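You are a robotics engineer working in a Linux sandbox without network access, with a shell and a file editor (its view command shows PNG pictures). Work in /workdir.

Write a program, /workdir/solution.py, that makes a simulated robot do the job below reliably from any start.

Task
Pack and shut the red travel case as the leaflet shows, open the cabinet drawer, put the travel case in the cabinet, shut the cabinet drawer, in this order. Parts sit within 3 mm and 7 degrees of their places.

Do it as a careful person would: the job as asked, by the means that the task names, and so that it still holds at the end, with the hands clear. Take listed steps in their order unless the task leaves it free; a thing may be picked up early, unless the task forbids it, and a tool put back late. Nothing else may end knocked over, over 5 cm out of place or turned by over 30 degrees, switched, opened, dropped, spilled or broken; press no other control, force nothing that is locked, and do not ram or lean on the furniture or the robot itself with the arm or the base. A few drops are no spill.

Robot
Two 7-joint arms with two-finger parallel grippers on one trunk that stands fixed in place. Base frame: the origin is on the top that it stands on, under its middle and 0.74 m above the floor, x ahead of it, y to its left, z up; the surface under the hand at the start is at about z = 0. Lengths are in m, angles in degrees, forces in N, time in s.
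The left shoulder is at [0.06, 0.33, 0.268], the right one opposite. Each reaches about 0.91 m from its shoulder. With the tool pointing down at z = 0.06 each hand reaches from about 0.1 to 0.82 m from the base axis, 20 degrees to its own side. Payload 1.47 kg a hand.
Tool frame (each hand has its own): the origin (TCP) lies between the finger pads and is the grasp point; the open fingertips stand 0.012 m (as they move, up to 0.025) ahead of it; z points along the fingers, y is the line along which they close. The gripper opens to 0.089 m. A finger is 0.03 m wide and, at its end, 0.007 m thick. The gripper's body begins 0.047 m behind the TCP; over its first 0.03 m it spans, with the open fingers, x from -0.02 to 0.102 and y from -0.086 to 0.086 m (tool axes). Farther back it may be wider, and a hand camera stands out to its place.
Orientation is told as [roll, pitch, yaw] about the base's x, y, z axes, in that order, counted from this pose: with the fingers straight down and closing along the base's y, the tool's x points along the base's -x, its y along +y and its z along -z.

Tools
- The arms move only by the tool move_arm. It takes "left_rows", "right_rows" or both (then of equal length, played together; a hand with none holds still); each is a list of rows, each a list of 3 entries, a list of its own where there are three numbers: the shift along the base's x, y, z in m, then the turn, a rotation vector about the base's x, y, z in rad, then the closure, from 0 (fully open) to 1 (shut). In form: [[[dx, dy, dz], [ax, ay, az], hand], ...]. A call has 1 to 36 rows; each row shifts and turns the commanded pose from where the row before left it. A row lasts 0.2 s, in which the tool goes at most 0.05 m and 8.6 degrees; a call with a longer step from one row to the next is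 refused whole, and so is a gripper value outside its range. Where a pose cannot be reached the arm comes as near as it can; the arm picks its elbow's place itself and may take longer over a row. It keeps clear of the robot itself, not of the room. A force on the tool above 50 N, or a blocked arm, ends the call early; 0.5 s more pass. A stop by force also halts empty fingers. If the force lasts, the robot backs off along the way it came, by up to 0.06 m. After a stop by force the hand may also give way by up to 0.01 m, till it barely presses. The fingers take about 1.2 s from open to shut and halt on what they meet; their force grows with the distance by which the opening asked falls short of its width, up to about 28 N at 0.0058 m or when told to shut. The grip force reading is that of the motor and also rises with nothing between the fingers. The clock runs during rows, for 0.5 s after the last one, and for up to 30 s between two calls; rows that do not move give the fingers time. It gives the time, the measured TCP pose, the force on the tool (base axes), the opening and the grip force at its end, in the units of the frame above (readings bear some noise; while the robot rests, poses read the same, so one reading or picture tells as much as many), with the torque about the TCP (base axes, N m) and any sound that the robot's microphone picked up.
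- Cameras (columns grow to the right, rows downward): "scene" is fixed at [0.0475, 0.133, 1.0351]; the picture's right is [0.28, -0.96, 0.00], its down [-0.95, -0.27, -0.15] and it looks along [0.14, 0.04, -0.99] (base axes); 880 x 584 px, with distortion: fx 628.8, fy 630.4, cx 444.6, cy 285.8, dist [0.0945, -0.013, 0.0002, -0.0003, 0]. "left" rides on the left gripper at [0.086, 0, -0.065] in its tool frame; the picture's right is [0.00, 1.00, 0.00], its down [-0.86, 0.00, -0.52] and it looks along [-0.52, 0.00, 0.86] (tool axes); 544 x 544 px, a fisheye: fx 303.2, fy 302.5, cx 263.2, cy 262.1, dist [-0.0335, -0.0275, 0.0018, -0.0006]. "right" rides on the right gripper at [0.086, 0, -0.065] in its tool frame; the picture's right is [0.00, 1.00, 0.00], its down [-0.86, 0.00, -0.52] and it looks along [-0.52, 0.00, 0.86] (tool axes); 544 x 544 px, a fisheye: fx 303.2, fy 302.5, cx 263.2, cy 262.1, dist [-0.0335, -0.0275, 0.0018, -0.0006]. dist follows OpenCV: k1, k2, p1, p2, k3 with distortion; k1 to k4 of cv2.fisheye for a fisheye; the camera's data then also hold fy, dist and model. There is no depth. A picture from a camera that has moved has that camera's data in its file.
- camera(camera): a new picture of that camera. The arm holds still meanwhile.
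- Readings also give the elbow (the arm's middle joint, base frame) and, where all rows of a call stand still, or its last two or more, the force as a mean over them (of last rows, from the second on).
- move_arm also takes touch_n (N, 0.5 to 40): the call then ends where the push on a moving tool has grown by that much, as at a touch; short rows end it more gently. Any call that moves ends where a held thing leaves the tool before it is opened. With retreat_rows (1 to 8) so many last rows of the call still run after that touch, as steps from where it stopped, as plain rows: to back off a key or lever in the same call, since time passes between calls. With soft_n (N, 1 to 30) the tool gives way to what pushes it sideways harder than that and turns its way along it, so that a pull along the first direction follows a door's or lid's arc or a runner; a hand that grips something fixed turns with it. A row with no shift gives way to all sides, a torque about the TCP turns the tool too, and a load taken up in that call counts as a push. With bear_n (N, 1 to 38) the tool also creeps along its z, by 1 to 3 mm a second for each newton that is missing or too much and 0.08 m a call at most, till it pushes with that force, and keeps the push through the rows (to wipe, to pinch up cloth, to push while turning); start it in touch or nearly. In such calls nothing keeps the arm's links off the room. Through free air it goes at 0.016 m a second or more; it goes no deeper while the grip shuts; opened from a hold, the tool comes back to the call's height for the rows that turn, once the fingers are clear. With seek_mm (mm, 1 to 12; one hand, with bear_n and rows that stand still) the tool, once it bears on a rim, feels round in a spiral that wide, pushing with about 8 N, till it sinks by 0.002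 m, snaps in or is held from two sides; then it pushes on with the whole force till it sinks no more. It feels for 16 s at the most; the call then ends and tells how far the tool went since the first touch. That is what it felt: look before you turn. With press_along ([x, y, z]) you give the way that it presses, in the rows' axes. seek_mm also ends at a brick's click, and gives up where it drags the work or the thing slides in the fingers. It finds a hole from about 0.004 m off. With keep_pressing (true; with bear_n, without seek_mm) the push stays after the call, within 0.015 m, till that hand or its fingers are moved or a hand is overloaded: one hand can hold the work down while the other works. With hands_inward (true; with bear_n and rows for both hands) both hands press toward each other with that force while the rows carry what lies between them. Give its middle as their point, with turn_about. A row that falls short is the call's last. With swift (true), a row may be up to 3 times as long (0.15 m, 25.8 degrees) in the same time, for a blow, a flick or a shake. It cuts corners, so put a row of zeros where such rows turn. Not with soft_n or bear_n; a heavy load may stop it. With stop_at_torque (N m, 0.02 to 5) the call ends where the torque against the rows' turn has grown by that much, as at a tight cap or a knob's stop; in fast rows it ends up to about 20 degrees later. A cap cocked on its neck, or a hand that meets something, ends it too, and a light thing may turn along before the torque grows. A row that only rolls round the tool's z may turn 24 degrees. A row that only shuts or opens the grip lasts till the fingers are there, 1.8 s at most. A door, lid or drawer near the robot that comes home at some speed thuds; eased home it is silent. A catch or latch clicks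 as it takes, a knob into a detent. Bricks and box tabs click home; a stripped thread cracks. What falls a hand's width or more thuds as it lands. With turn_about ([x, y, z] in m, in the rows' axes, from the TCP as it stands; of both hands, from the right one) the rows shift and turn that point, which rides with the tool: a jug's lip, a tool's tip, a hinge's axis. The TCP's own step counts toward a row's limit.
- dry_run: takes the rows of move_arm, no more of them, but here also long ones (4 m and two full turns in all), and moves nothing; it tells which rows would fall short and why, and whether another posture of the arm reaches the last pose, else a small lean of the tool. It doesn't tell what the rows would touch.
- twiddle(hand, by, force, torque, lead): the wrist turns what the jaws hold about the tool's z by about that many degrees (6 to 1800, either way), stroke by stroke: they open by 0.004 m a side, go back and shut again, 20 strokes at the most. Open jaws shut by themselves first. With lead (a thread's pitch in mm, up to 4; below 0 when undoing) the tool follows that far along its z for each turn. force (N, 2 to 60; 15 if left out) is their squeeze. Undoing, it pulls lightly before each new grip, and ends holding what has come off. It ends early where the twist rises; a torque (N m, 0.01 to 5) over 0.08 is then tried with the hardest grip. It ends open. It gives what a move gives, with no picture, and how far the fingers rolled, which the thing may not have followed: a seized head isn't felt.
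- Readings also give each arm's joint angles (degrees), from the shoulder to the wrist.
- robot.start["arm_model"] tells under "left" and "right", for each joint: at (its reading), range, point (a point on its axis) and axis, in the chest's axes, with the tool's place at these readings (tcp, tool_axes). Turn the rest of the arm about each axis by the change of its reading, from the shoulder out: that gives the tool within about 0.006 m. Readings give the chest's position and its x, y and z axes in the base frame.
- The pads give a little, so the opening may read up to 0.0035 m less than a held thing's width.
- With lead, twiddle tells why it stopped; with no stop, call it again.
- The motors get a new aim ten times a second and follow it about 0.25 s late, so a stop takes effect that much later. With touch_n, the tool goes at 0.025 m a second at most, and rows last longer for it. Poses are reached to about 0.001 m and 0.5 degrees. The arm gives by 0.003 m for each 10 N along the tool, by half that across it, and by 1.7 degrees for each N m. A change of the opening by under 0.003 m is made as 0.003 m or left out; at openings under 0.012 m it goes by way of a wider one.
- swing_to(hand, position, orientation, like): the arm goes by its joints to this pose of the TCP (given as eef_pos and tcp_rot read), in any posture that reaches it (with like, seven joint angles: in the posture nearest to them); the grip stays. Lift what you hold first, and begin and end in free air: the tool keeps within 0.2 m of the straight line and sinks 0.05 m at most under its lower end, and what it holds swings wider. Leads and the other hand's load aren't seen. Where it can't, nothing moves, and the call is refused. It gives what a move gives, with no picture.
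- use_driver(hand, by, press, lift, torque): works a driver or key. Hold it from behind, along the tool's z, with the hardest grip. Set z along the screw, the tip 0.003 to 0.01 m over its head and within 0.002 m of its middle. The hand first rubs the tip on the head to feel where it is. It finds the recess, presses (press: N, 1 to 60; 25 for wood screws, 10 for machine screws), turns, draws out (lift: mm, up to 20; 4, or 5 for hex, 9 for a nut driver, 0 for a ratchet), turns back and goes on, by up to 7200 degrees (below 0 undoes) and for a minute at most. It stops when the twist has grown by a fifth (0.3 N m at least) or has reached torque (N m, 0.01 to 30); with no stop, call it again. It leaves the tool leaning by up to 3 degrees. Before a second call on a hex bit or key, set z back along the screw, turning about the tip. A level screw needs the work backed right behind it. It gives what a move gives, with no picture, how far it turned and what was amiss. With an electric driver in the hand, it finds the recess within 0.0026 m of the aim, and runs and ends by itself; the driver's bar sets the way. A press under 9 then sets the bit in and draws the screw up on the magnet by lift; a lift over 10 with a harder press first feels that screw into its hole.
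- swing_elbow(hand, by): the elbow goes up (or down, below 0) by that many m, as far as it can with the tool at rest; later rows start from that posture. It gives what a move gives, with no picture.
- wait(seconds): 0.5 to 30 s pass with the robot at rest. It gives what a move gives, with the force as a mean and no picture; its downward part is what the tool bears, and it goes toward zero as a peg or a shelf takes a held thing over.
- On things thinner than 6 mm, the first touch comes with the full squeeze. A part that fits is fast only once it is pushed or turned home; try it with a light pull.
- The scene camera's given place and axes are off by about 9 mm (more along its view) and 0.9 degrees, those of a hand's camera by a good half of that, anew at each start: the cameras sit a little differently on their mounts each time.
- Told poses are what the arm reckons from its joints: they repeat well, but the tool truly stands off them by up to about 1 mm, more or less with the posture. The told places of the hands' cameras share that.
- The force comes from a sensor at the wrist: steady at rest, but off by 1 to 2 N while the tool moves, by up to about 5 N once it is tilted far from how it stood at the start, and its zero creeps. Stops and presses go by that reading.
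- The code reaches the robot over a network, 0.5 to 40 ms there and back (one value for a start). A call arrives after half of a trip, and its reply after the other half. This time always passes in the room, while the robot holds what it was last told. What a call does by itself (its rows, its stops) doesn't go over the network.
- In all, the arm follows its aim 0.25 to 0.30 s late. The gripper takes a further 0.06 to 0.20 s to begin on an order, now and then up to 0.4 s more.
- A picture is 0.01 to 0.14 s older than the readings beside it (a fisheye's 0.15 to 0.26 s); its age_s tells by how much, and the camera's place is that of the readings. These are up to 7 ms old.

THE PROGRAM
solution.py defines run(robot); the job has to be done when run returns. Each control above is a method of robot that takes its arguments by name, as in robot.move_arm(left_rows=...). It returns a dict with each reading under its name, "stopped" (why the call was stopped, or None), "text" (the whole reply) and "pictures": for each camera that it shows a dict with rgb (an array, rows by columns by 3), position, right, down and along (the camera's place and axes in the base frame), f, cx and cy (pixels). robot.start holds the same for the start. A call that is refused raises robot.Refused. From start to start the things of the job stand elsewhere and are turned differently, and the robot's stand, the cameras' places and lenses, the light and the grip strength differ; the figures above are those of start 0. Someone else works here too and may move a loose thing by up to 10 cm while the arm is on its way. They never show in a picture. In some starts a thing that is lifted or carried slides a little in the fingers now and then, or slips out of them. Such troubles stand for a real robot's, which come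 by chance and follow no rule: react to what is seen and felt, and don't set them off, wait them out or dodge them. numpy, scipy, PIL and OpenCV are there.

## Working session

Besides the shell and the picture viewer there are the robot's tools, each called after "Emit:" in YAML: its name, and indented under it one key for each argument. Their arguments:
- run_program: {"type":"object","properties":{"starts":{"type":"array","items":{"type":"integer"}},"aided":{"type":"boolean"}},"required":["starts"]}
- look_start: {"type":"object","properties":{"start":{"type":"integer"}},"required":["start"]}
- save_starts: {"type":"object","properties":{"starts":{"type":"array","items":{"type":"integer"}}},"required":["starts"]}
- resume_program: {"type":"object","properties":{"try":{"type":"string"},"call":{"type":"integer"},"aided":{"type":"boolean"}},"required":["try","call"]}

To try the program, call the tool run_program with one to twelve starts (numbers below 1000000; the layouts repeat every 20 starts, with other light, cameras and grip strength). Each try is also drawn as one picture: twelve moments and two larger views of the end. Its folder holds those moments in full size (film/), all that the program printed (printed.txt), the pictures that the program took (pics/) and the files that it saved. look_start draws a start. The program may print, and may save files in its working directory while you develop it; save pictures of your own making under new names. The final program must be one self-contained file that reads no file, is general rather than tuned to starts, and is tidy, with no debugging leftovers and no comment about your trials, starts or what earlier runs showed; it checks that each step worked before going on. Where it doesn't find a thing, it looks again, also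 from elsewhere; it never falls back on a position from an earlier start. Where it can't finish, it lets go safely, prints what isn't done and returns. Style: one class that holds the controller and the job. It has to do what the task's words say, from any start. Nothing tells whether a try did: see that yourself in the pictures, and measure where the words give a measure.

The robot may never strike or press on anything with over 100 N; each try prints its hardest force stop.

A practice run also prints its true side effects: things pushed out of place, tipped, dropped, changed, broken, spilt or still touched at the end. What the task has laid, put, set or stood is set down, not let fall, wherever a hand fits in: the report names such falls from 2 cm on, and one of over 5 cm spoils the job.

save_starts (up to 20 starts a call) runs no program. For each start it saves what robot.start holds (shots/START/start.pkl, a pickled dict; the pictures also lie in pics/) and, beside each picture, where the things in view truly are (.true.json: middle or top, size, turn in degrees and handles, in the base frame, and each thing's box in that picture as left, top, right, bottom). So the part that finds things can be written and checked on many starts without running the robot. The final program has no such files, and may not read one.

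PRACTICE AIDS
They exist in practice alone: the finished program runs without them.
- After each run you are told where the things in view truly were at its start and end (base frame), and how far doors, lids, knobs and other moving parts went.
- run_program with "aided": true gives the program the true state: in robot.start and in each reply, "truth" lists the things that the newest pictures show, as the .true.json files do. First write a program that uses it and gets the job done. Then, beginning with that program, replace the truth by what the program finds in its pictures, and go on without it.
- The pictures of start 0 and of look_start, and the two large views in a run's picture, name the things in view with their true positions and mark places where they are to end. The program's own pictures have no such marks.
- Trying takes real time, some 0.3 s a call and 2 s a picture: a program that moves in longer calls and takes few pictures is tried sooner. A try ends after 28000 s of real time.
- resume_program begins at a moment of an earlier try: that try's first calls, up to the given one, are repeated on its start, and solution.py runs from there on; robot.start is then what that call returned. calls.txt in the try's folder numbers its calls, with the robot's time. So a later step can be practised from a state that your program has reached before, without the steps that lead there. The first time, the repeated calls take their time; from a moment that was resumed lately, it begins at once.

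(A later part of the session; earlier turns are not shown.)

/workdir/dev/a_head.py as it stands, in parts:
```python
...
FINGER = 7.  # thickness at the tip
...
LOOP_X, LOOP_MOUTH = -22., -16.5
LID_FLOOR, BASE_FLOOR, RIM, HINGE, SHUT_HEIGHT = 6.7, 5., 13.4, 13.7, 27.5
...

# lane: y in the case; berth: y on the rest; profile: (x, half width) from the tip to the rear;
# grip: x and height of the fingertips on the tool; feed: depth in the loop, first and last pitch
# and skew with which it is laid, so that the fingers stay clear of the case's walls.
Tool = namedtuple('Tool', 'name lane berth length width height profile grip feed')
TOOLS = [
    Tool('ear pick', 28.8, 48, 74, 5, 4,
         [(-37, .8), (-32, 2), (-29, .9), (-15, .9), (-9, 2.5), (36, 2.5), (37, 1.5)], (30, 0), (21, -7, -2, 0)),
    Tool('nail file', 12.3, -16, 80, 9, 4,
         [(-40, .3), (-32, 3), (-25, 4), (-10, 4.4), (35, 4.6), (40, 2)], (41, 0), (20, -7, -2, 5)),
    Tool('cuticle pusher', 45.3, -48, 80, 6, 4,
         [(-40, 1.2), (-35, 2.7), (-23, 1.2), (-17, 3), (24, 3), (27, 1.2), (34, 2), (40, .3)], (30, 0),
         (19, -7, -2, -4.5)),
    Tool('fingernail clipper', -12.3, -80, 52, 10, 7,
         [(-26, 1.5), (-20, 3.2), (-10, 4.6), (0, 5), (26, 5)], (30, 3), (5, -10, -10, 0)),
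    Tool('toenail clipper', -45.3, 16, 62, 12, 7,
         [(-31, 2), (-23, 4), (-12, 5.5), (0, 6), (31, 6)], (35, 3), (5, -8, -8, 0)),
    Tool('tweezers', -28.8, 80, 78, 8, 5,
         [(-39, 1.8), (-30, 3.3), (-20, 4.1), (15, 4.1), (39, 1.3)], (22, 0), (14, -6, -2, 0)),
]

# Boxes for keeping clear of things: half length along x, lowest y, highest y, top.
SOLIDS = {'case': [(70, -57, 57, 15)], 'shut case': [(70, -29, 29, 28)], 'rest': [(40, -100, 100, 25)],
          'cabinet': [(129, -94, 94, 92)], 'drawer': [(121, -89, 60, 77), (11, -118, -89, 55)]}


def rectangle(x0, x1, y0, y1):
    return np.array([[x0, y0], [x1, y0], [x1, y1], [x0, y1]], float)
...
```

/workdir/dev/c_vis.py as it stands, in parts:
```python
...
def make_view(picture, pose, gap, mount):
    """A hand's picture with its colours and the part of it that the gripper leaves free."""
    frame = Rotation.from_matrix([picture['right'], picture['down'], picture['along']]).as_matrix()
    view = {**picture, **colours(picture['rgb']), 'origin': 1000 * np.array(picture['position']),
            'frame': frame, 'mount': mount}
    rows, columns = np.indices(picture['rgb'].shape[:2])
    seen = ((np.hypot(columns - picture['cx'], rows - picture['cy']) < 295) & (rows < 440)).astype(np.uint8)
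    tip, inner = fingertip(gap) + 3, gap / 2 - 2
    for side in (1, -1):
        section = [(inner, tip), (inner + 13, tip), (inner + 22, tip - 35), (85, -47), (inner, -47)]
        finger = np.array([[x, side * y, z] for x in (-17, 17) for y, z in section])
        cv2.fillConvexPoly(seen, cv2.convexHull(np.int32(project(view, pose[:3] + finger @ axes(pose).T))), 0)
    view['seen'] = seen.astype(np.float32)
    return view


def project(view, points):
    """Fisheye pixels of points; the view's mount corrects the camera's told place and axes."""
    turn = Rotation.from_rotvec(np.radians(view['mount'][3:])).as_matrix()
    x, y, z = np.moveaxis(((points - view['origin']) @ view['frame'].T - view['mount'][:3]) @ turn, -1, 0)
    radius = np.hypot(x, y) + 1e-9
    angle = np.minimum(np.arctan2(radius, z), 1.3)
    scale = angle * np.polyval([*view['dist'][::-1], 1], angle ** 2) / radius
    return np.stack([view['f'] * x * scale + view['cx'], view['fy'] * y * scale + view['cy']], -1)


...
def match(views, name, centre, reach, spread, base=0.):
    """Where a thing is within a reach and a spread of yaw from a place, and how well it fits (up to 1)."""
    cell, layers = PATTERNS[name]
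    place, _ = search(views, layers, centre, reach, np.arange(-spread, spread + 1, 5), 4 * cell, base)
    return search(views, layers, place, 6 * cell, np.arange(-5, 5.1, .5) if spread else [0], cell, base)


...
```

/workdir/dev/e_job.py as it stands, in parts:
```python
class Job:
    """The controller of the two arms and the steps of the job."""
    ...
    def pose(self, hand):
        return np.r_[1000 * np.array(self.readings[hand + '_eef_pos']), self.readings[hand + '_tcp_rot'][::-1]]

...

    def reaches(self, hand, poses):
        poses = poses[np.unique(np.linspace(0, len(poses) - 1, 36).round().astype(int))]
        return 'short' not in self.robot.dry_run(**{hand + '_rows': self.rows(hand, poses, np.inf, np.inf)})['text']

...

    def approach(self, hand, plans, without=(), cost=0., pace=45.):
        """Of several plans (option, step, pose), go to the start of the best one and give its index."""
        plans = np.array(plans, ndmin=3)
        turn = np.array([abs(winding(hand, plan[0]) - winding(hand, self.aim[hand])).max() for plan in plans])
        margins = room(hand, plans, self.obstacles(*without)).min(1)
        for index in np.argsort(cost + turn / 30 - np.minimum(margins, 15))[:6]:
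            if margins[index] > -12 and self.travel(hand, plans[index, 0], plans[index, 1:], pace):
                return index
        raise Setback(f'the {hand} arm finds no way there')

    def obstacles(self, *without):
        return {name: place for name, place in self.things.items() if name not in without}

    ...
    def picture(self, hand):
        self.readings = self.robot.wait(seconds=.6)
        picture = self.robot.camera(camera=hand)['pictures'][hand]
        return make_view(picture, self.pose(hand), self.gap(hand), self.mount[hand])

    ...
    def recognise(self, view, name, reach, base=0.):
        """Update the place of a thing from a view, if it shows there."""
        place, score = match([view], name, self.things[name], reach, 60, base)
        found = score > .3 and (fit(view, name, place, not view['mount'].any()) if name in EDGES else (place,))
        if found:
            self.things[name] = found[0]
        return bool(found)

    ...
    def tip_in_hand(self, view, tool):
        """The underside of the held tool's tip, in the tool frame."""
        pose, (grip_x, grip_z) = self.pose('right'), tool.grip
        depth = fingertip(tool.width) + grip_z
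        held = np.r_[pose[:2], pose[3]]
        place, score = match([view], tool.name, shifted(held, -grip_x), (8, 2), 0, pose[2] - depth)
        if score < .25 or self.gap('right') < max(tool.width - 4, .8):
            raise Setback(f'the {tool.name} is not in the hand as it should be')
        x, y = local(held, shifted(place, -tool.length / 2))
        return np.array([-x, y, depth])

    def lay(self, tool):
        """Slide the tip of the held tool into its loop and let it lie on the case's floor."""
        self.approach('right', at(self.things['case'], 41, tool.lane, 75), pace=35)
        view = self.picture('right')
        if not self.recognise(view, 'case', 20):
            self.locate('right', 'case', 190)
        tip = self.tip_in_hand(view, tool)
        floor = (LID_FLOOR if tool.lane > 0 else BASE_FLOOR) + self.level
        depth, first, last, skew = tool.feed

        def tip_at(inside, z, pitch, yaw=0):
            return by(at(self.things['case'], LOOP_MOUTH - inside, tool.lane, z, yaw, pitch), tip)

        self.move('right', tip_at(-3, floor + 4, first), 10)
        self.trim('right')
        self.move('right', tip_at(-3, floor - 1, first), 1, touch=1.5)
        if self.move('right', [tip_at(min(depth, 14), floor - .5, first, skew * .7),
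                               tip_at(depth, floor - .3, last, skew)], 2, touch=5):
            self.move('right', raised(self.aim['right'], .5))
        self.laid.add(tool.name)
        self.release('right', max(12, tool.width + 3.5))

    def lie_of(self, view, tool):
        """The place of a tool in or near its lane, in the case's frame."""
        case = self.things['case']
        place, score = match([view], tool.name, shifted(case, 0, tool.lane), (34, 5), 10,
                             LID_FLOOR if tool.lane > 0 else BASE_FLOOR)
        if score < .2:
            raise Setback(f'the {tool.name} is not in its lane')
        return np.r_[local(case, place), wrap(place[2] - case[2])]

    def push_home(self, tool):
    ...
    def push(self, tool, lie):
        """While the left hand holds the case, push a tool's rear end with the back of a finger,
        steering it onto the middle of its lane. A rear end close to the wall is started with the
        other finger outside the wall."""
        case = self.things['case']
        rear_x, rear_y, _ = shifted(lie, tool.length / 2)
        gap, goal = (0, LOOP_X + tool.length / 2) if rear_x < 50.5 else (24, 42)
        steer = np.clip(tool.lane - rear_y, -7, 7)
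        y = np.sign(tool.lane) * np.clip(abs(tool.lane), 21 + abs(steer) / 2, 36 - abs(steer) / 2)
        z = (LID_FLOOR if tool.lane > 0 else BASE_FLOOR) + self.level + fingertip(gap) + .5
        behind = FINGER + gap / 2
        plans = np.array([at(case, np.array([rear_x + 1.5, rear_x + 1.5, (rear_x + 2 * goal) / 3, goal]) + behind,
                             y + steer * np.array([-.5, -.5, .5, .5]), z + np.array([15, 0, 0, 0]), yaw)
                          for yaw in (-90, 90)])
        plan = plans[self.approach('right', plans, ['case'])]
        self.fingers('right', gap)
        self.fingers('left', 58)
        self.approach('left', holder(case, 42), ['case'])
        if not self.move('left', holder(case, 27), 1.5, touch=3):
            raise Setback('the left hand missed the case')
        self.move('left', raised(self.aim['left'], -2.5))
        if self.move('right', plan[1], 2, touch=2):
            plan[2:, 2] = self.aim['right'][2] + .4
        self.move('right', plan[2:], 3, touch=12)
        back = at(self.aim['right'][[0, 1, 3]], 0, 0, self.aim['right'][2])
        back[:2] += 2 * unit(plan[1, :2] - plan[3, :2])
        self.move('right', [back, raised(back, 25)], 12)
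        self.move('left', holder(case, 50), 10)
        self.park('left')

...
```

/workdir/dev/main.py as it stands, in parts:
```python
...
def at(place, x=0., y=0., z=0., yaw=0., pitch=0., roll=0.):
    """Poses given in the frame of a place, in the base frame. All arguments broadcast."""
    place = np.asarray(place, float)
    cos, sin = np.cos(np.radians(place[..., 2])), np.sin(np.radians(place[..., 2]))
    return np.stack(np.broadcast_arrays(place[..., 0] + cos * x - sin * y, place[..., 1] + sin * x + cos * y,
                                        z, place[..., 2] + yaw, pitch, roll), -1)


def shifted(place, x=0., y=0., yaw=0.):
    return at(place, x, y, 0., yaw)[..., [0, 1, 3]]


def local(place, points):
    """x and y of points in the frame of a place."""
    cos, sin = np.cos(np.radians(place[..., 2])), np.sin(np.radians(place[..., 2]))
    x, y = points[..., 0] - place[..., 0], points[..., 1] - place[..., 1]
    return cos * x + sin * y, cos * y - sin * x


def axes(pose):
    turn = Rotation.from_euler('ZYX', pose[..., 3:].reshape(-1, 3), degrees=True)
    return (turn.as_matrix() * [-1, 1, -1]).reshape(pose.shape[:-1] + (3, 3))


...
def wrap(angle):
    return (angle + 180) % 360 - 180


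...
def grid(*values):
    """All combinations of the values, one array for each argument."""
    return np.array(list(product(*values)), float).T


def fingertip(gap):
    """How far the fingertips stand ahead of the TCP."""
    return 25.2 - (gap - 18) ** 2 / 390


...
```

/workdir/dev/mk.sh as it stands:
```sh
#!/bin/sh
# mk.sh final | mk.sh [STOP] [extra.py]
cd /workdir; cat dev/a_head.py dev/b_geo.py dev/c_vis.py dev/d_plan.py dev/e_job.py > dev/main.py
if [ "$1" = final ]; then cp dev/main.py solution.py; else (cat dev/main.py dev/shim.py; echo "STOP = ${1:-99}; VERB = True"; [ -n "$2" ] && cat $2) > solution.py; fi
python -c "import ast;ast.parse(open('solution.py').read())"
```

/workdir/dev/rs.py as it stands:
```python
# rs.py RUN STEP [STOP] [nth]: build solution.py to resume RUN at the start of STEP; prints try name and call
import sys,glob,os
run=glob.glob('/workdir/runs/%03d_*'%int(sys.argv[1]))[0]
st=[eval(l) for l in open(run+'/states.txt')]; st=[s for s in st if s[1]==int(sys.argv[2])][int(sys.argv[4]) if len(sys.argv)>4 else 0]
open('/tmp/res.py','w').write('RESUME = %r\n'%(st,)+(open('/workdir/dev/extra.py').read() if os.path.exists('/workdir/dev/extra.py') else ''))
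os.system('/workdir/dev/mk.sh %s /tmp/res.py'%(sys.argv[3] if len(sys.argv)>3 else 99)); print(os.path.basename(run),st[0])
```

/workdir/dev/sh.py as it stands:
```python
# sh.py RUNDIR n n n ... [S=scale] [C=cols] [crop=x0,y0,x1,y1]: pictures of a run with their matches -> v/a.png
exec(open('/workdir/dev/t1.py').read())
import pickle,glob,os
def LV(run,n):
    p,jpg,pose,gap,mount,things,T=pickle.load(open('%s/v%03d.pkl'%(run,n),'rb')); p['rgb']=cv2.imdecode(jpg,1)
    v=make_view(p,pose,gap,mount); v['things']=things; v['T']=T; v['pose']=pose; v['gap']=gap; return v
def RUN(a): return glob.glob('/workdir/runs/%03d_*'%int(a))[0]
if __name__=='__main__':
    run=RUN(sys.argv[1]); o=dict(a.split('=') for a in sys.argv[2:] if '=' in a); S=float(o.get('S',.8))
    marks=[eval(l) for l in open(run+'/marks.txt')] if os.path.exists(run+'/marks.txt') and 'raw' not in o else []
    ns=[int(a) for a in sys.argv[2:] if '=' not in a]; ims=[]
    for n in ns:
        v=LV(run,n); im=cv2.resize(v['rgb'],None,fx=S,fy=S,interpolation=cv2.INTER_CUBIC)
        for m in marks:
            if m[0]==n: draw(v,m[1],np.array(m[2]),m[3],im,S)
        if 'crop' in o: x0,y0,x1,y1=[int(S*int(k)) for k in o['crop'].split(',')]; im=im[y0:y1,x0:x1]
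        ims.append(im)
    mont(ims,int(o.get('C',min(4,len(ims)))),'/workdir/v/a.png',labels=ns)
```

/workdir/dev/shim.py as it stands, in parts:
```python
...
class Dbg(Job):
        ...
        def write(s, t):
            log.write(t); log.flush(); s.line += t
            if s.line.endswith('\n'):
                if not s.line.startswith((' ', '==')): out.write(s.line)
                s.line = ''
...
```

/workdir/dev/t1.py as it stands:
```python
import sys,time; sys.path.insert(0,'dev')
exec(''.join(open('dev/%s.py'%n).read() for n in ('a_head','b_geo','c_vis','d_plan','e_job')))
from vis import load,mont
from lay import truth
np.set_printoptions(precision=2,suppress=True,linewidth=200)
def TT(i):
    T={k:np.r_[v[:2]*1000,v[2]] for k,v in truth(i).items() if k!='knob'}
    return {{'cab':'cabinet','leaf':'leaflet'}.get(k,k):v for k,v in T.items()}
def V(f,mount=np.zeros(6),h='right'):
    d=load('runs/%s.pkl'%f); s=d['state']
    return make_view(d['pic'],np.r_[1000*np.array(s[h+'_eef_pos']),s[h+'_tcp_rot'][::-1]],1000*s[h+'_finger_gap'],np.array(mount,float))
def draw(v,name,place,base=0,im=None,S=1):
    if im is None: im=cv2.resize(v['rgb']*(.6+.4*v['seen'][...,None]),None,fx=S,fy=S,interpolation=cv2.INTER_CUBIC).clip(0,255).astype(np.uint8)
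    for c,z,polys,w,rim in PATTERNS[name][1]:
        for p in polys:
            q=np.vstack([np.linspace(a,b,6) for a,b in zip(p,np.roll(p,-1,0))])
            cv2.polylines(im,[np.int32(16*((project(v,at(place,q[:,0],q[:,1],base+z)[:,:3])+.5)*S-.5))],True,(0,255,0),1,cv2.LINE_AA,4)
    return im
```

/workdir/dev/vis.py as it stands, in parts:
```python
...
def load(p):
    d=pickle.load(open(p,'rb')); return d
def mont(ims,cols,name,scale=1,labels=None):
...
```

View /workdir/v/a.png

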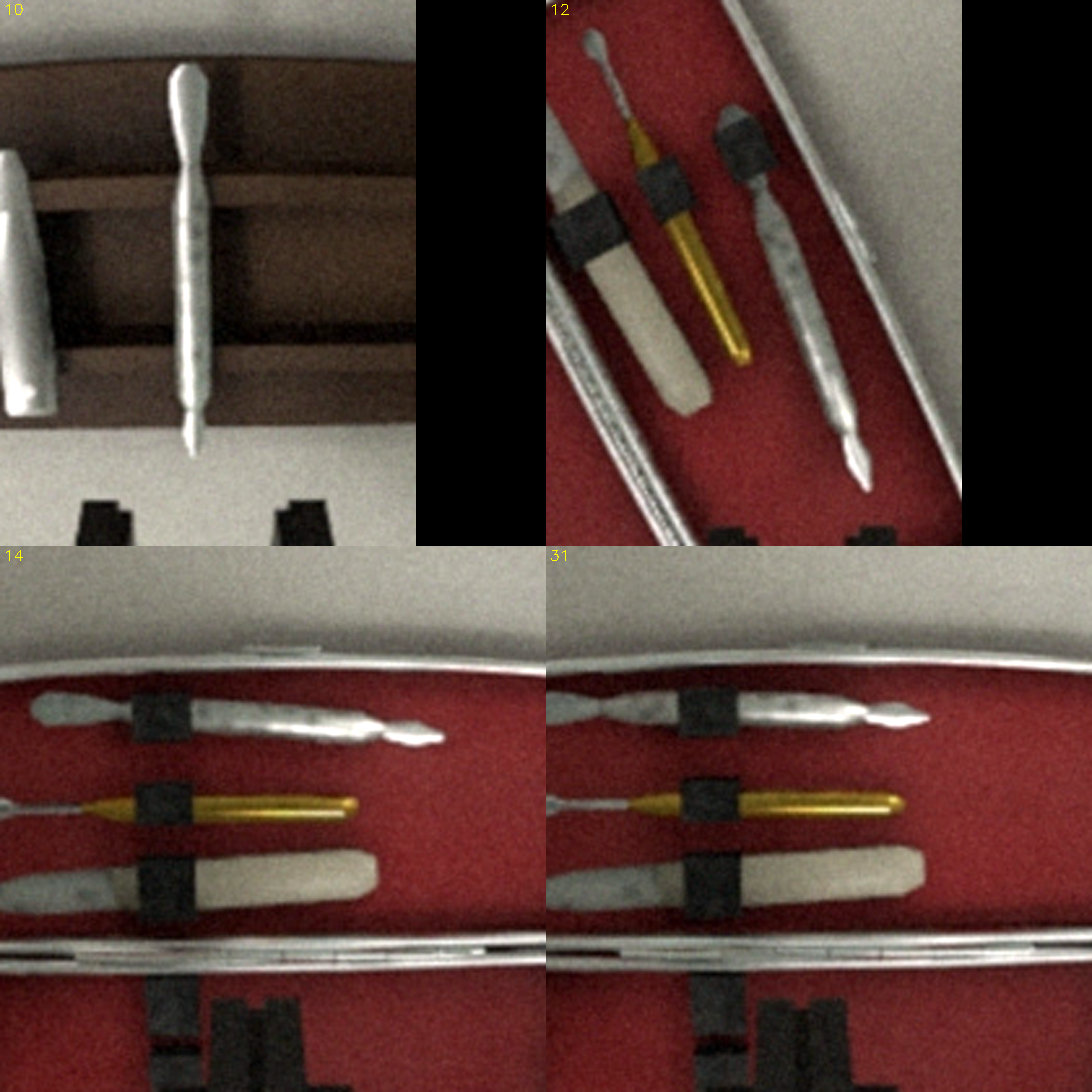

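```bash
cd /workdir && python - <<'E'
s=open('dev/c_vis.py').read()
old=s[s.index("    seen = ((np.hypot"):s.index("def project(")]
s=s.replace(old,"""    view['seen'] = np.float32((np.hypot(columns - picture['cx'], rows - picture['cy']) < 295) & (rows < 440))
    tip, inner = fingertip(gap) + 3, gap / 2 - 2
    section = [(inner, tip), (inner + 13, tip), (inner + 22, tip - 35), (85, -47), (inner, -47)]
    for side in (1, -1):
        view = without(view, pose[:3] + [[x, side * y, z] for x in (-17, 17) for y, z in section] @ axes(pose).T)
    return view


def without(view, corners):
    \"\"\"A view that disregards what a body with these corners covers.\"\"\"
    return {**view, 'seen': cv2.fillConvexPoly(view['seen'].copy(), cv2.convexHull(np.int32(project(view, corners))), 0)}


""")
open('dev/c_vis.py','w').write(s)
s=open('dev/e_job.py').read()
old=s[s.index("        place, score = match([view], tool.name, shifted(case, 0, tool.lane)"):s.index("        if score < .2:\n")]
s=s.replace(old,"""        loop = at(case, *grid((-27.5, -16), (tool.lane - 9, tool.lane + 9), (tool.floor, tool.floor + tool.height + 2)))
        place, score = match([without(view, loop[:, :3])], tool.name, shifted(case, 0, tool.lane), (34, 5), 10, tool.floor)
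""")
s=s.replace("(LID_FLOOR if tool.lane > 0 else BASE_FLOOR)","tool.floor").replace("obstacles(self, *without)","obstacles(self, *but)").replace("if name not in without}","if name not in but}").replace("plans, without=(),","plans, but=(),").replace("self.obstacles(*without)","self.obstacles(*but)")
old=s[s.index("        rear_x, rear_y, _ = shifted(lie"):s.index("        plan = plans[self.approach('right', plans, ['case'])]")]
s=s.replace(old,"""        heel_x, heel_y, _ = shifted(lie, tool.heel[0])
        gap, goal = (0, LOOP_X + tool.heel[0]) if heel_x < 50.5 else (24, 42)
        start = heel_x + np.clip((52 if gap == 0 else 59) - heel_x, 1.5, 5)
        steer = np.clip(tool.lane - heel_y, -7, 7)
        y = np.sign(tool.lane) * np.clip(abs(tool.lane) - 4, 21 + abs(steer) / 2, 36 - abs(steer) / 2)
        z = tool.floor + tool.heel[1] + self.level + fingertip(gap)
        plans = np.array([at(case, np.array([start, start, (heel_x + 2 * goal) / 3, goal]) + FINGER + gap / 2,
                             y + steer * np.array([-.5, -.5, .5, .5]), z + np.array([15, 0, 0, 0]), yaw)
                          for yaw in (-90, 90)])
""")
open('dev/e_job.py','w').write(s)
s=open('dev/a_head.py').read()
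old=s[s.index("# lane: y in the case"):s.index("# Boxes for keeping")]
s=s.replace(old,'''# lane: y in the case; berth: y on the rest; profile: (x, half width) from the tip to the rear;
# grip and heel: x and height at which the fingertips hold and push the tool; feed: depth in the
# loop, first and last pitch and skew with which it is laid, so that the fingers clear the walls.
Tool = namedtuple('Tool', 'name lane floor berth length width height profile grip heel feed')
TOOLS = [
    Tool('cuticle pusher', 45.3, LID_FLOOR, -48, 80, 6, 4,
         [(-40, 1.2), (-35, 2.7), (-23, 1.2), (-17, 3), (24, 3), (27, 1.2), (34, 2), (40, .3)],
         (30, 0), (25, 1.3), (19, -7, -2, -4.5)),
    Tool('ear pick', 28.8, LID_FLOOR, 48, 74, 5, 4,
         [(-37, .8), (-32, 2), (-29, .9), (-15, .9), (-9, 2.5), (36, 2.5), (37, 1.5)],
         (30, 0), (37, .5), (21, -7, -2, 0)),
    Tool('nail file', 12.3, LID_FLOOR, -16, 80, 9, 4,
         [(-40, .3), (-32, 3), (-25, 4), (-10, 4.4), (35, 4.6), (40, 2)],
         (41, 0), (39.5, .5), (20, -7, -2, 5)),
    Tool('fingernail clipper', -12.3, BASE_FLOOR, -80, 52, 10, 7,
         [(-26, 1.5), (-20, 3.2), (-10, 4.6), (0, 5), (26, 5)],
         (30, 3), (26, .8), (5, -10, -10, 0)),
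    Tool('toenail clipper', -45.3, BASE_FLOOR, 16, 62, 12, 7,
         [(-31, 2), (-23, 4), (-12, 5.5), (0, 6), (31, 6)],
         (35, 3), (31, .8), (5, -8, -8, 0)),
    Tool('tweezers', -28.8, BASE_FLOOR, 80, 78, 8, 5,
         [(-39, 1.8), (-30, 3.3), (-20, 4.1), (15, 4.1), (39, 1.3)],
         (22, 0), (39, .5), (14, -6, -2, 0)),
]

''')
open('dev/a_head.py','w').write(s)
s=open('dev/shim.py').read()
s=s.replace("""    def reaches(self, hand, poses):""","""    def lie_of(self, view, tool):
        T = {k: v for k, v in self.T.items()}
        t = [v for k, v in T.items() if k.endswith(tool.name)]; c = T.get('travel case')
        if t and c:
            g = lambda v: np.r_[1000 * np.array(v['middle'][:2]), v['turn']]
            try: h = shifted(g(c), 0, 29.3); print('    true lie', np.r_[local(h, g(t[0])), wrap(g(t[0])[2] - h[2])])
            except Exception as e: print('    ', t, e)
        return super().lie_of(view, tool)
    def reaches(self, hand, poses):""")
open('dev/shim.py','w').write(s)
E
cat > dev/t5.py <<'E'
# t5.py RUN tool n n..: lie_of offline against the truth
exec(open('/workdir/dev/sh.py').read().split("if __name__")[0])
run=RUN(sys.argv[1]); tool=[t for t in TOOLS if sys.argv[2] in t.name][0]
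for n in map(int,sys.argv[3:]):
    v=LV(run,n); j=Job.__new__(Job); j.things=v['things']; j.recognise(v,'case',30)
    T=v['T']; t=[x for k,x in T.items() if k.endswith(tool.name)][0]
    if n==int(sys.argv[3]) and 0: print(t)
    k=[k for k in t if 'turn' in k][0]
    g=lambda v: np.r_[1000*np.array(v['middle'][:2]),v[k]]; h=shifted(g(T['travel case']),0,29.3)
    print(n,j.lie_of(v,tool),np.r_[local(h,g(t)),wrap(g(t)[2]-h[2])],k,t['middle'])
E
python dev/t5.py 25 ear 3 4; python dev/t5.py 25 file 7 8 9; python dev/t5.py 25 pusher 12 13 14 15 31
```

```text
Traceback (most recent call last):
  File "/workdir/dev/t5.py", line 8, in <module>
    k=[k for k in t if 'turn' in k][0]
      ~~~~~~~~~~~~~~~~~~~~~~~~~~~~~^^^
IndexError: list index out of range
Traceback (most recent call last):
  File "/workdir/dev/t5.py", line 8, in <module>
    k=[k for k in t if 'turn' in k][0]
      ~~~~~~~~~~~~~~~~~~~~~~~~~~~~~^^^
IndexError: list index out of range
Traceback (most recent call last):
  File "/workdir/dev/t5.py", line 8, in <module>
    k=[k for k in t if 'turn' in k][0]
      ~~~~~~~~~~~~~~~~~~~~~~~~~~~~~^^^
IndexError: list index out of range
```

```bash
cd /workdir && python - <<'E'
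exec(open('dev/sh.py').read().split("if __name__")[0])
v=LV(RUN(25),3); print(v['T']['brass ear pick']); print(v['T']['travel case'])
E
```

```text
{'name': 'brass ear pick', 'centre': [0.347, -0.058, 0.009], 'size': [0.074, 0.005, 0.004], 'yaw': -140.0, 'tilt': 0, 'foot_top_z': [0.007, 0.011]}
{'name': 'travel case', 'centre': [0.312, -0.014, 0.007], 'size': [0.14, 0.056, 0.013], 'yaw': -138.0, 'tilt': 0, 'foot_top_z': [0.0, 0.013]}
```

```bash
cd /workdir && sed -i "s/k=\[k for k in t if 'turn' in k\]\[0\]/k='yaw'/; s/'middle'/'centre'/g; s/,k,t\['centre'\]/,t['tilt']/" dev/t5.py && sed -i "s/'middle'/'centre'/; s/v\['turn'\]/v['yaw']/" dev/shim.py && python dev/t5.py 25 ear 3 4; python dev/t5.py 25 file 7 8 9; python dev/t5.py 25 pusher 12 13 14 15 31;  python dev/rs.py 24 5 11
```

```text
3 [ 2.8 28.  -2.5] [ 3.43 26.82 -2.  ] 0
4 [-22.4  28.   -1.5] [-22.81  27.57  -1.  ] 0
7 [11.56 16.07  5.  ] [ 9.67 15.82  4.  ] 0
8 [ 0.03 15.1   4.  ] [-0.21 15.3   4.  ] 0
9 [-21.24  12.8    3.5 ] [-21.32  12.78   4.  ] 0
12 [ 9.2 42.  -6. ] [ 7.43 41.71 -6.  ] 0
13 [ 8.8  42.03 -6.  ] [ 7.43 41.71 -6.  ] 0
14 [-7.24 44.83 -5.  ] [-8.22 44.   -5.  ] 0
15 [-10.   45.2  -4.5] [-11.78  44.58  -4.  ] 0
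31 [-19.6  46.1  -2.5] [-20.31  45.7   -3.  ] 0
024_start13 106
```

Emit:
resume_program:
  try: "024_start13"
  call: 106
  aided: true

```text
start 13: the program ran to its end; ended at 469 s after 246 calls; force stops 0; side effects: none; picture: runs/026_start13/film.png
truly, at the start (base frame, m): travel case middle [0.217, -0.016, 0.007], turned 0.0 degrees; knurled cuticle pusher middle [0.36, -0.211, 0.02], turned -95.0 degrees; brass ear pick middle [0.456, -0.22, 0.02], turned -95.0 degrees; pocket nail file middle [0.392, -0.214, 0.02], turned -95.0 degrees; fingernail clipper middle [0.328, -0.208, 0.021], turned -95.0 degrees; slant tweezers middle [0.488, -0.222, 0.021], turned -95.0 degrees; toenail clipper middle [0.424, -0.217, 0.022], turned -95.0 degrees; cabinet drawer middle [0.388, 0.283, 0.034], slid to 0.0 (shut 0.0, open 0.135); one drawer cabinet middle [0.416, 0.288, 0.046], turned -80.0 degrees; tool rest middle [0.408, -0.215, 0.009], turned -95.0 degrees; travel case lid middle [0.217, 0.042, 0.004], turned to 180.0 degrees (shut 0.0, open 180.0); knurled cuticle pusher elastic middle [0.195, 0.058, 0.009], slid to -0.0 (shut 0.0, open 0.004); brass ear pick elastic middle [0.195, 0.042, 0.009], slid to -0.0 (shut 0.0, open 0.004); manicure leaflet middle [0.643, -0.111, 0.133], turned -95.0 degrees; pocket nail file elastic middle [0.195, 0.025, 0.009], slid to -0.0 (shut 0.0, open 0.004); toenail clipper elastic middle [0.195, -0.032, 0.008], slid to -0.0 (shut 0.0, open 0.004)
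truly, at the end (base frame, m): travel case middle [0.316, -0.012, 0.007], turned -136.0 degrees; knurled cuticle pusher middle [0.386, -0.049, 0.009], turned -140.0 degrees; brass ear pick middle [0.373, -0.038, 0.009], turned -137.0 degrees; pocket nail file middle [0.362, -0.027, 0.009], turned -135.0 degrees; fingernail clipper middle [0.321, -0.032, 0.008], turned -136.0 degrees; slant tweezers middle [0.488, -0.223, 0.021], turned -95.0 degrees; toenail clipper middle [0.424, -0.217, 0.022], turned -95.0 degrees; cabinet drawer middle [0.388, 0.283, 0.034], slid to 0.0 (shut 0.0, open 0.135); tool rest middle [0.408, -0.216, 0.009], turned -95.0 degrees; knurled cuticle pusher elastic middle [0.384, -0.049, 0.009], slid to 0.0003 (shut 0.0, open 0.004); travel case lid middle [0.357, -0.053, 0.004], turned to 180.0 degrees (shut 0.0, open 180.0); brass ear pick elastic middle [0.373, -0.038, 0.009], slid to 0.0003 (shut 0.0, open 0.004); pocket nail file elastic middle [0.361, -0.026, 0.009], slid to 0.0003 (shut 0.0, open 0.004); fingernail clipper elastic middle [0.344, -0.008, 0.007], slid to -0.0 (shut 0.0, open 0.004); manicure leaflet middle [0.643, -0.111, 0.133], turned -95.0 degrees; slant tweezers elastic middle [0.333, 0.003, 0.007], slid to -0.0 (shut 0.0, open 0.004)
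truly, parts that move: cabinet drawer slides from 0 (shut) to 135 (open) mm: 0 at the start, 0 to 0 on the way, 0 at the end; travel case lid turns from 0 (shut) to 180 (open) degrees: 180 at the start, 180 to 180 on the way, 180 at the end; knurled cuticle pusher elastic slides from 0 (shut) to 4 (open) mm: -0 at the start, -0 to 0.3 on the way, 0.3 at the end; brass ear pick elastic slides from 0 (shut) to 4 (open) mm: -0 at the start, -0 to 0.3 on the way, 0.3 at the end; pocket nail file elastic slides from 0 (shut) to 4 (open) mm: -0 at the start, -0 to 0.3 on the way, 0.3 at the end; toenail clipper elastic slides from 0 (shut) to 4 (open) mm: -0 at the start, -0 to -0 on the way, -0 at the end; slant tweezers elastic slides from 0 (shut) to 4 (open) mm: -0 at the start, -0 to -0 on the way, -0 at the end; fingernail clipper elastic slides from 0 (shut) to 4 (open) mm: -0 at the start, -0 to -0 on the way, -0 at the end
pack the fingernail clipper: the fingernail clipper is not in the hand as it should be
pack the fingernail clipper: the fingernail clipper is not to be seen
pack the fingernail clipper: the fingernail clipper is not to be seen
pack the fingernail clipper: the fingernail clipper is not to be seen
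Not done: pack the fingernail clipper, pack the toenail clipper, pack the tweezers
```

```bash
cd /workdir && cat > dev/lg.sh <<'E'
#!/bin/sh
# lg.sh RUN [pattern]: compact log
d=$(ls -d /workdir/runs/$(printf %03d $1)_*)
grep -E "${2:-.}" $d/log.txt | sed -e 's/stopped in row.*//' -e 's/  */ /g' -e 's/\[ /[/g' -e 's/ \]/]/g' -e 's/touch //' -e 's/right/R/; s/left/L/; s/False/-/; s/True/HIT/' | cut -c1-${3:-130}
E
chmod +x dev/lg.sh; dev/lg.sh 26 '^[a-zN=]|lie|tip_in' | head -70
```

```text
== 5 pack the cuticle pusher call 106 t=144 real 0
 tip_in_hand cuticle pusher [72. 0.8 24.8]
 true lie [5.4 42.5 -5.]
 lie_of cuticle pusher [6. 42.1 -5.]
 true lie [-23.1 46.7 -4.]
 lie_of cuticle pusher [-21.9 46.2 -4.]
== 6 pack the ear pick call 155 t=216 real 39
 tip_in_hand ear pick [68.2 1.2 24.8]
 true lie [7.9 27.6 -2.]
 lie_of ear pick [7.6 28. -2.]
 true lie [-22.5 28.6 -1.]
 lie_of ear pick [-22.4 29.6 -2.]
== 7 pack the nail file call 200 t=281 real 79
 tip_in_hand nail file [82.2 1.2 25.]
 true lie [11.2 15.5 4.]
 lie_of nail file [12.4 15.5 4.5]
 true lie [0.6 14.6 1.]
 lie_of nail file [0. 14.7 2.]
 true lie [-21.3 13.5 0.]
 lie_of nail file [-21.2 13.5 0.5]
== 8 pack the fingernail clipper call 260 t=374 real 128
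pack the fingernail clipper: the fingernail clipper is not in the hand as it should be
== 8 pack the fingernail clipper call 279 t=398 real 143
pack the fingernail clipper: the fingernail clipper is not to be seen
== 8 pack the fingernail clipper call 304 t=423 real 158
pack the fingernail clipper: the fingernail clipper is not to be seen
== 8 pack the fingernail clipper call 328 t=446 real 173
pack the fingernail clipper: the fingernail clipper is not to be seen
Not done: pack the fingernail clipper, pack the toenail clipper, pack the tweezers
```

```bash
cd /workdir && dev/lg.sh 26 | grep -A16 -m1 '== 8' | grep -v elbow; python dev/sh.py 26 14 15 S=2.5 C=2 crop=150,110,370,390
```

```text
== 8 pack the fingernail clipper call 260 t=374 real 128
 pic 14 R [326.3 -237. 89.1 -95.4 -0.2 -0.1] j [19 -22 0 164 0 38 -65] t=379
 match fingernail clipper [329.7 -207.3 -95.5] d [0.8 -0.4 0.] 0.68
 R - [325.7 -235.5 46.5 -95.4 -0.3 -0.1] off [-1.3 -0.4 -0.6] F [0.3 0. 0.3] gap 24.1 
 R HIT [325.5 -235.5 43.7 -95.4 -0.3 -0.1] off [-1.5 -0.4 5.6] F [-0.1 -0.1 0.5] gap 24.1 
 R - [326.7 -237.5 46.9 -95.4 0.2 0.] off [-0.1 -0.4 -0.1] F [0.3 0.1 0.] gap 24.1 
 closed R [326.6 -237.5 46.9 -95.4 0.2 0.] gap 9.9 grip 28.2 F [0.3 0.2 0.]
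 pic 15 R [299.7 -49.8 75.6 -136.8 0.1 0.] j [25 -3 23 149 2 33 4] t=391
 match case [338.2 -31.3 -137.] d [-0. 0. 0.] 0.66
 fit case (array([337.9, -31.2, -137.]), 103)
 match fingernail clipper [313.4 -35.8 -136.8] d [10.4 -0.8 0.] -0.36
pack the fingernail clipper: the fingernail clipper is not in the hand as it should be
 R HIT [300.6 -49.6 39. -136.8 0.1 0.1] off [0.9 0.2 12.] F [0.2 0. 1.1] gap 9.9 
== 8 pack the fingernail clipper call 279 t=398 real 143
 pic 16 R [326.1 -237.1 89.9 -95.9 0.1 0.] j [20 -23 -1 165 0 38 -64] t=403
 match fingernail clipper [319.3 -216.3 -80.5] d [10.8 -9.9 15.] -0.53
 pic 17 R [382.4 -270.3 151.5 -115.6 18.1 0.1] j [18 -29 -16 160 12 39 -70] t=407
```

View /workdir/v/a.png

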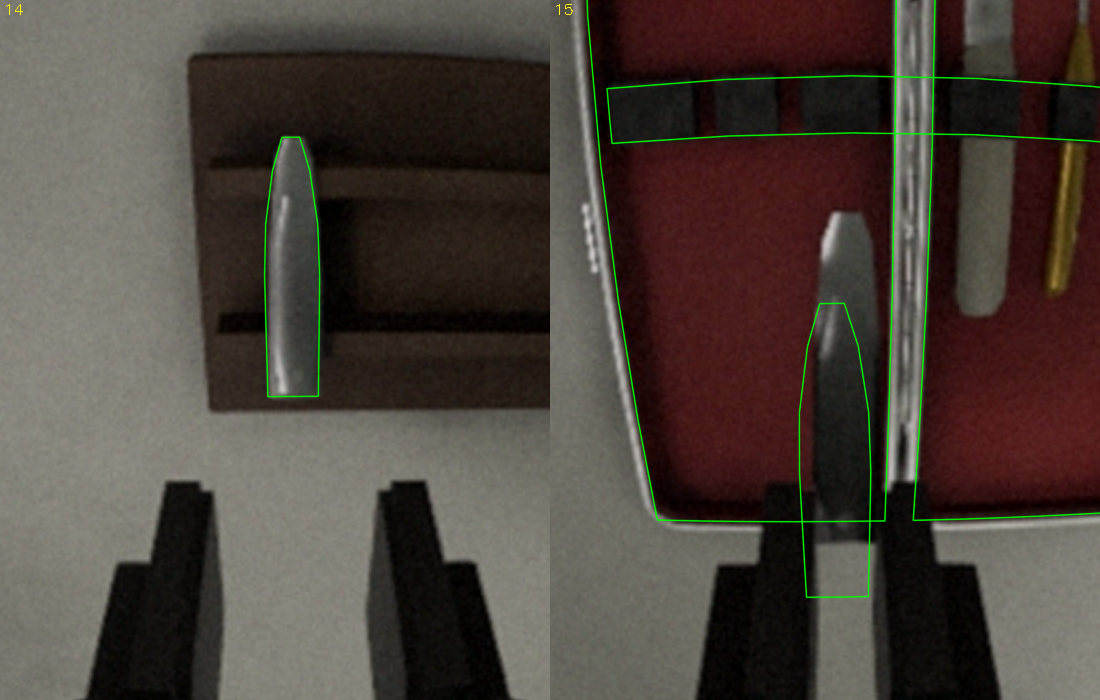

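```bash
cd /workdir && python - <<'E'
s=open('dev/c_vis.py').read()
s=s.replace('''def project(view, points):''','''def on_red(view):
    """A view in which whatever is not the case's lining counts as a tool's colour."""
    return {**view, 'light': 1 - view['red']}


def project(view, points):''')
open('dev/c_vis.py','w').write(s)
s=open('dev/e_job.py').read()
s=s.replace("match([view], tool.name, shifted(held, -grip_x)","match([on_red(view)], tool.name, shifted(held, -grip_x)")
s=s.replace("match([without(view, loop[:, :3])], tool.name,","match([on_red(without(view, loop[:, :3]))], tool.name,")
s=s.replace("at(self.things['case'], 41, tool.lane, 75), pace=35)","at(self.things['case'], 46, -28.8, 64), pace=35)")
open('dev/e_job.py','w').write(s)
E
python dev/t5.py 25 ear 3 4; python dev/t5.py 25 file 7 8 9; python dev/t5.py 25 pusher 12 13 14 15 31;  python dev/rs.py 26 8 11
```

```text
3 [ 2.8 28.  -2. ] [ 3.43 26.82 -2.  ] 0
4 [-22.8  28.   -1. ] [-22.81  27.57  -1.  ] 0
7 [10.73 16.4   5.  ] [ 9.67 15.82  4.  ] 0
8 [-0.36 15.07  4.  ] [-0.21 15.3   4.  ] 0
9 [-21.64  12.77   3.5 ] [-21.32  12.78   4.  ] 0
12 [ 8.4  42.07 -6.  ] [ 7.43 41.71 -6.  ] 0
13 [ 8.  42.1 -6. ] [ 7.43 41.71 -6.  ] 0
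14 [-7.64 44.87 -5.  ] [-8.22 44.   -5.  ] 0
15 [-10.4   45.23  -5.  ] [-11.78  44.58  -4.  ] 0
31 [-20.   46.1  -3. ] [-20.31  45.7   -3.  ] 0
026_start13 260
```

Emit:
resume_program:
  try: "026_start13"
  call: 260
  aided: true

```text
start 13: the program ran to its end; ended at 615 s after 166 calls; force stops 0; side effects: none; picture: runs/027_start13/film.png
truly, at the start (base frame, m): travel case middle [0.217, -0.016, 0.007], turned 0.0 degrees; knurled cuticle pusher middle [0.36, -0.211, 0.02], turned -95.0 degrees; brass ear pick middle [0.456, -0.22, 0.02], turned -95.0 degrees; pocket nail file middle [0.392, -0.214, 0.02], turned -95.0 degrees; fingernail clipper middle [0.328, -0.208, 0.021], turned -95.0 degrees; slant tweezers middle [0.488, -0.222, 0.021], turned -95.0 degrees; toenail clipper middle [0.424, -0.217, 0.022], turned -95.0 degrees; cabinet drawer middle [0.388, 0.283, 0.034], slid to 0.0 (shut 0.0, open 0.135); one drawer cabinet middle [0.416, 0.288, 0.046], turned -80.0 degrees; tool rest middle [0.408, -0.215, 0.009], turned -95.0 degrees; travel case lid middle [0.217, 0.042, 0.004], turned to 180.0 degrees (shut 0.0, open 180.0); knurled cuticle pusher elastic middle [0.195, 0.058, 0.009], slid to -0.0 (shut 0.0, open 0.004); brass ear pick elastic middle [0.195, 0.042, 0.009], slid to -0.0 (shut 0.0, open 0.004); manicure leaflet middle [0.643, -0.111, 0.133], turned -95.0 degrees; pocket nail file elastic middle [0.195, 0.025, 0.009], slid to -0.0 (shut 0.0, open 0.004); toenail clipper elastic middle [0.195, -0.032, 0.008], slid to -0.0 (shut 0.0, open 0.004)
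truly, at the end (base frame, m): travel case middle [0.317, -0.01, 0.007], turned -137.0 degrees; knurled cuticle pusher middle [0.385, -0.048, 0.009], turned -141.0 degrees; brass ear pick middle [0.373, -0.037, 0.009], turned -139.0 degrees; pocket nail file middle [0.362, -0.026, 0.009], turned -136.0 degrees; fingernail clipper middle [0.345, -0.006, 0.008], turned -137.0 degrees; slant tweezers middle [0.333, 0.006, 0.007], turned -138.0 degrees; toenail clipper middle [0.322, 0.018, 0.009], turned -137.0 degrees; cabinet drawer middle [0.388, 0.283, 0.034], slid to 0.0 (shut 0.0, open 0.135); toenail clipper elastic middle [0.322, 0.017, 0.008], slid to 0.0005 (shut 0.0, open 0.004); slant tweezers elastic middle [0.334, 0.005, 0.008], slid to 0.0004 (shut 0.0, open 0.004); fingernail clipper elastic middle [0.344, -0.007, 0.008], slid to 0.0005 (shut 0.0, open 0.004); pocket nail file elastic middle [0.361, -0.025, 0.009], slid to 0.0003 (shut 0.0, open 0.004); brass ear pick elastic middle [0.372, -0.037, 0.009], slid to 0.0003 (shut 0.0, open 0.004); travel case lid middle [0.356, -0.052, 0.004], turned to 180.0 degrees (shut 0.0, open 180.0); knurled cuticle pusher elastic middle [0.384, -0.049, 0.009], slid to 0.0003 (shut 0.0, open 0.004); one drawer cabinet middle [0.416, 0.288, 0.046], turned -80.0 degrees
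truly, parts that move: cabinet drawer slides from 0 (shut) to 135 (open) mm: 0 at the start, 0 to 0 on the way, 0 at the end; travel case lid turns from 0 (shut) to 180 (open) degrees: 180 at the start, 180 to 180 on the way, 180 at the end; knurled cuticle pusher elastic slides from 0 (shut) to 4 (open) mm: -0 at the start, -0 to 0.3 on the way, 0.3 at the end; brass ear pick elastic slides from 0 (shut) to 4 (open) mm: -0 at the start, -0 to 0.3 on the way, 0.3 at the end; pocket nail file elastic slides from 0 (shut) to 4 (open) mm: -0 at the start, -0 to 0.3 on the way, 0.3 at the end; toenail clipper elastic slides from 0 (shut) to 4 (open) mm: -0 at the start, -0 to 0.5 on the way, 0.5 at the end; slant tweezers elastic slides from 0 (shut) to 4 (open) mm: -0 at the start, -0 to 0.5 on the way, 0.4 at the end; fingernail clipper elastic slides from 0 (shut) to 4 (open) mm: -0 at the start, -0 to 0.6 on the way, 0.5 at the end
Done.
```

```bash
cd /workdir && dev/lg.sh 27 '^[a-zN=]|lie|tip_in|touch r|match [ft]|closed' | head -70
```

```text
== 8 pack the fingernail clipper call 260 t=374 real 0
 match fingernail clipper [330.1 -207.3 -95.5] d [0.8 -0. 0.] 0.75
 R - [325.7 -235.7 46.2 -95.4 -0.5 -0.2] off [-1.7 -0.5 -0.9] F [0.3 -0.1 0.2] gap 24.1 
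 R HIT [326.2 -235.4 43.8 -95.4 -0.4 -0.2] off [-1.2 -0.2 5.7] F [0.1 -0.4 0.7] gap 24.1 
 R - [326.8 -237.5 47. -95.4 0. -0.1] off [-0.4 -0.3 -0.1] F [0.4 0.1 0.1] gap 24.1 
 closed R [326.8 -237.5 46.9 -95.4 0. -0.1] gap 9.9 grip 27.7 F [0.3 0. 0.1]
 match fingernail clipper [308.6 -20.6 -137.] d [-2. 1.2 0.] 0.62
 tip_in_hand fingernail clipper [58. 1.2 28.]
 R - [300.2 -48.1 43.3 -137. -9.9 0.2] off [-0.2 0.1 0.8] F [0.1 -0.1 0.4] gap 9.9 
 R - [306.5 -42.3 43.7 -137. -9.9 0.2] off [0.3 0.4 0.5] F [0. -0.2 0.3] gap 9.9 
 true lie [6.1 -12.9 -1.]
 match fingernail clipper [325.3 -25.9 -136.9] d [6. -0. 0.] 0.79
 lie_of fingernail clipper [6. -12.3 0.]
 closed R [291.9 -44.9 46.5 133. 0.1 0.] gap 0.0 grip 22.4 F [0.2 0. 0.3]
 R - [291.8 -45.1 31.1 133.1 0.1 0.1] off [0.2 0.4 0.1] F [0.3 -0.1 0.] gap 0.0 
 R - [315.9 -22.9 31.8 133. 0.1 0.1] off [0.2 0.1 0.8] F [-0.5 -0.4 0.2] gap 0.0 
 true lie [-22.9 -12.7 0.]
 match fingernail clipper [346.4 -5.9 -136.9] d [-23.6 -0. 0.] 0.56
 lie_of fingernail clipper [-23.6 -12.3 0.]
 R - [312.8 -25.1 31.6 133.2 0.3 -0.1] off [0.1 0.4 0.6] F [0.2 0.1 0.2] gap 0.0 
 R - [314.9 -22.4 31.2 133.2 0.3 0.] off [-0.3 0.8 0.2] F [0. 0.2 0.3] gap 0.0 
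 true lie [-22.9 -12.7 0.]
 match fingernail clipper [346. -6.5 -136.9] d [-23.2 0. 0.] 0.57
 lie_of fingernail clipper [-23.2 -12.3 0.]
== 9 pack the toenail clipper call 322 t=461 real 48
 match toenail clipper [425.8 -214.9 -95.5] d [-0.8 0. 0.] 0.58
 R - [423. -241.6 47. -95.6 0.5 -0.1] off [-0.1 1.2 -0.] F [0.2 -0.2 0.2] gap 25.8 
 R HIT [422.9 -241.6 43.6 -95.6 0.5 -0.1] off [-0.2 1.2 5.6] F [0.2 0.1 0.3] gap 25.8 
 R - [423.1 -249.6 46.8 -95.1 -0.1 -0.2] off [0.6 0.1 -0.1] F [0. 0. 0.] gap 25.8 
 closed R [423. -249.5 46.8 -95.1 -0.2 0.3] gap 11.9 grip 27.6 F [0.2 0.2 0.2]
 match toenail clipper [310. -18.9 -136.6] d [0.4 1.6 0.] 0.68
 tip_in_hand toenail clipper [65.6 1.6 28.1]
 R HIT [270.9 -29.8 41.7 -137.1 -7.9 -0.2] off [0.2 -0.6 -0.1] F [-0.1 -0.4 0.6] gap 11.9 
 R - [276.8 -23.9 42.8 -137.2 -7.9 -0.2] off [0.2 -0.2 0.3] F [0.1 -0.4 0.] gap 11.9 
 true lie [11.2 -45.2 0.]
 match toenail clipper [298. -5.2 -137.] d [11.2 0. 0.] 0.57
 lie_of toenail clipper [11.2 -45.3 0.]
 closed R [273. -41.2 46.3 133. 0. 0.4] gap 0.0 grip 21.8 F [0.1 -0.1 0.2]
 R - [273.1 -41.2 31. 133. 0. 0.4] off [0.2 0.1 -0.] F [0.3 0. 0.1] gap 0.0 
 R - [301. -14.5 30.8 133. 0.1 0.5] off [0.2 0.7 -0.2] F [-0.7 -0.6 0.3] gap 0.0 
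 true lie [-22.8 -46.4 0.]
 match toenail clipper [322.7 17.7 -138.1] d [-22.4 -0.4 -1.] 0.40
 lie_of toenail clipper [-22.4 -45.7 -1.]
== 10 pack the tweezers call 366 t=525 real 82
 match tweezers [489.8 -222.3 -95.5] d [0.4 0.4 0.] 0.76
 R - [487.9 -250.1 46.8 -95.5 0.2 0.3] off [0.8 0. -0.4] F [0.1 0. 0.3] gap 22.1 
 R HIT [487.8 -250.2 44.2 -95.5 0.2 0.3] off [0.7 -0.1 6.] F [0. -0.1 0.6] gap 22.1 
 R - [487.8 -243.7 44.3 -95.6 -0.3 0.2] off [0.1 0.5 -0.2] F [0.3 0.1 0.3] gap 22.1 
 closed R [487.7 -243.7 44.3 -95.5 -0.2 0.2] gap 7.5 grip 28.1 F [0.2 0.1 0.5]
 match tweezers [301.6 -26.4 -137.1] d [-0.8 0.4 0.] 0.54
 tip_in_hand tweezers [61.8 0.4 24.9]
 R HIT [284.2 -40.1 36.9 -137.1 -6.2 0.] off [-0.1 0. 0.8] F [0.2 -0.4 0.] gap 7.5 
 R - [295.4 -29.6 33.3 -137.1 -1.5 0.1] off [0.1 0.4 0.7] F [0.7 0.2 -0.5] gap 7.5 
 true lie [9.9 -30.4 0.]
 match tweezers [308.3 -17. -137.2] d [12.4 -0.8 0.] 0.75
 lie_of tweezers [12.4 -29.6 0.]
 R - [264.4 -63.4 31.4 132.5 0.4 0.1] off [-0.6 -0.4 -0.] F [0.2 0.1 0.1] gap 23.5 
 R - [275.3 -54.2 31.8 132.4 0.4 0.1] off [-0.8 -0.4 0.4] F [-0.1 0.1 0.] gap 23.5 
 true lie [2.9 -30.6 0.]
 match tweezers [315.2 -11.5 -137.3] d [3.6 -0.8 0.] 0.69
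 lie_of tweezers [3.6 -29.6 0.]
 closed R [279.9 -49.3 45.7 132.3 0.4 0.1] gap 0.0 grip 22.4 F [0.3 -0.1 0.1]
 R HIT [279.8 -49.2 30.4 132.3 0.4 0.1] off [-0.9 0.1 -0.3] F [0.1 -0.4 0.3] gap 0.0 
 R - [304. -28.9 30.5 132.5 0.2 0.] off [0.3 0.3 -0.3] F [0. -0.1 0.] gap 0.0 
 true lie [-22.6 -30.1 -1.]
 match tweezers [334.5 4.9 -138.] d [-21.2 -0. -0.5] 0.65
 lie_of tweezers [-21.2 -28.8 -0.5]
```

```bash
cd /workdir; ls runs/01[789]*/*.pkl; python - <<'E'
exec(open('dev/t1.py').read())
import glob
fs=sorted(glob.glob('runs/01[789]*/*.pkl')); ims=[]
for f in fs:
    d=load(f)
    if 'pic' in d: ims.append(cv2.resize(d['pic']['rgb'],(300,300)))
mont(ims[:12],4,'v/a.png',labels=[f[5:8]+f.split('/')[-1] for f in fs][:12])
E
```

```text
runs/017_start13/cab0.pkl
runs/017_start13/cab1.pkl
runs/017_start13/cab2.pkl
runs/017_start13/phi10.pkl
runs/017_start13/phi20.pkl
runs/017_start13/phi30.pkl
runs/017_start13/phi40.pkl
runs/017_start13/phi5.pkl
runs/017_start13/press.pkl
runs/017_start13/shut.pkl
runs/017_start13/shut2.pkl
runs/017_start13/shut3.pkl
runs/017_start13/top.pkl
runs/018_start13/d115.pkl
runs/018_start13/d3.pkl
runs/018_start13/d60.pkl
runs/018_start13/end.pkl
runs/018_start13/front.pkl
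runs/018_start13/grip.pkl
runs/018_start13/in1.pkl
runs/018_start13/in2.pkl
runs/018_start13/near.pkl
runs/018_start13/up.pkl
runs/019_start13/down.pkl
runs/019_start13/grip.pkl
runs/019_start13/over.pkl
runs/019_start13/push.pkl
runs/019_start13/shut.pkl
runs/019_start13/up.pkl
runs/019_start13/up2.pkl
```

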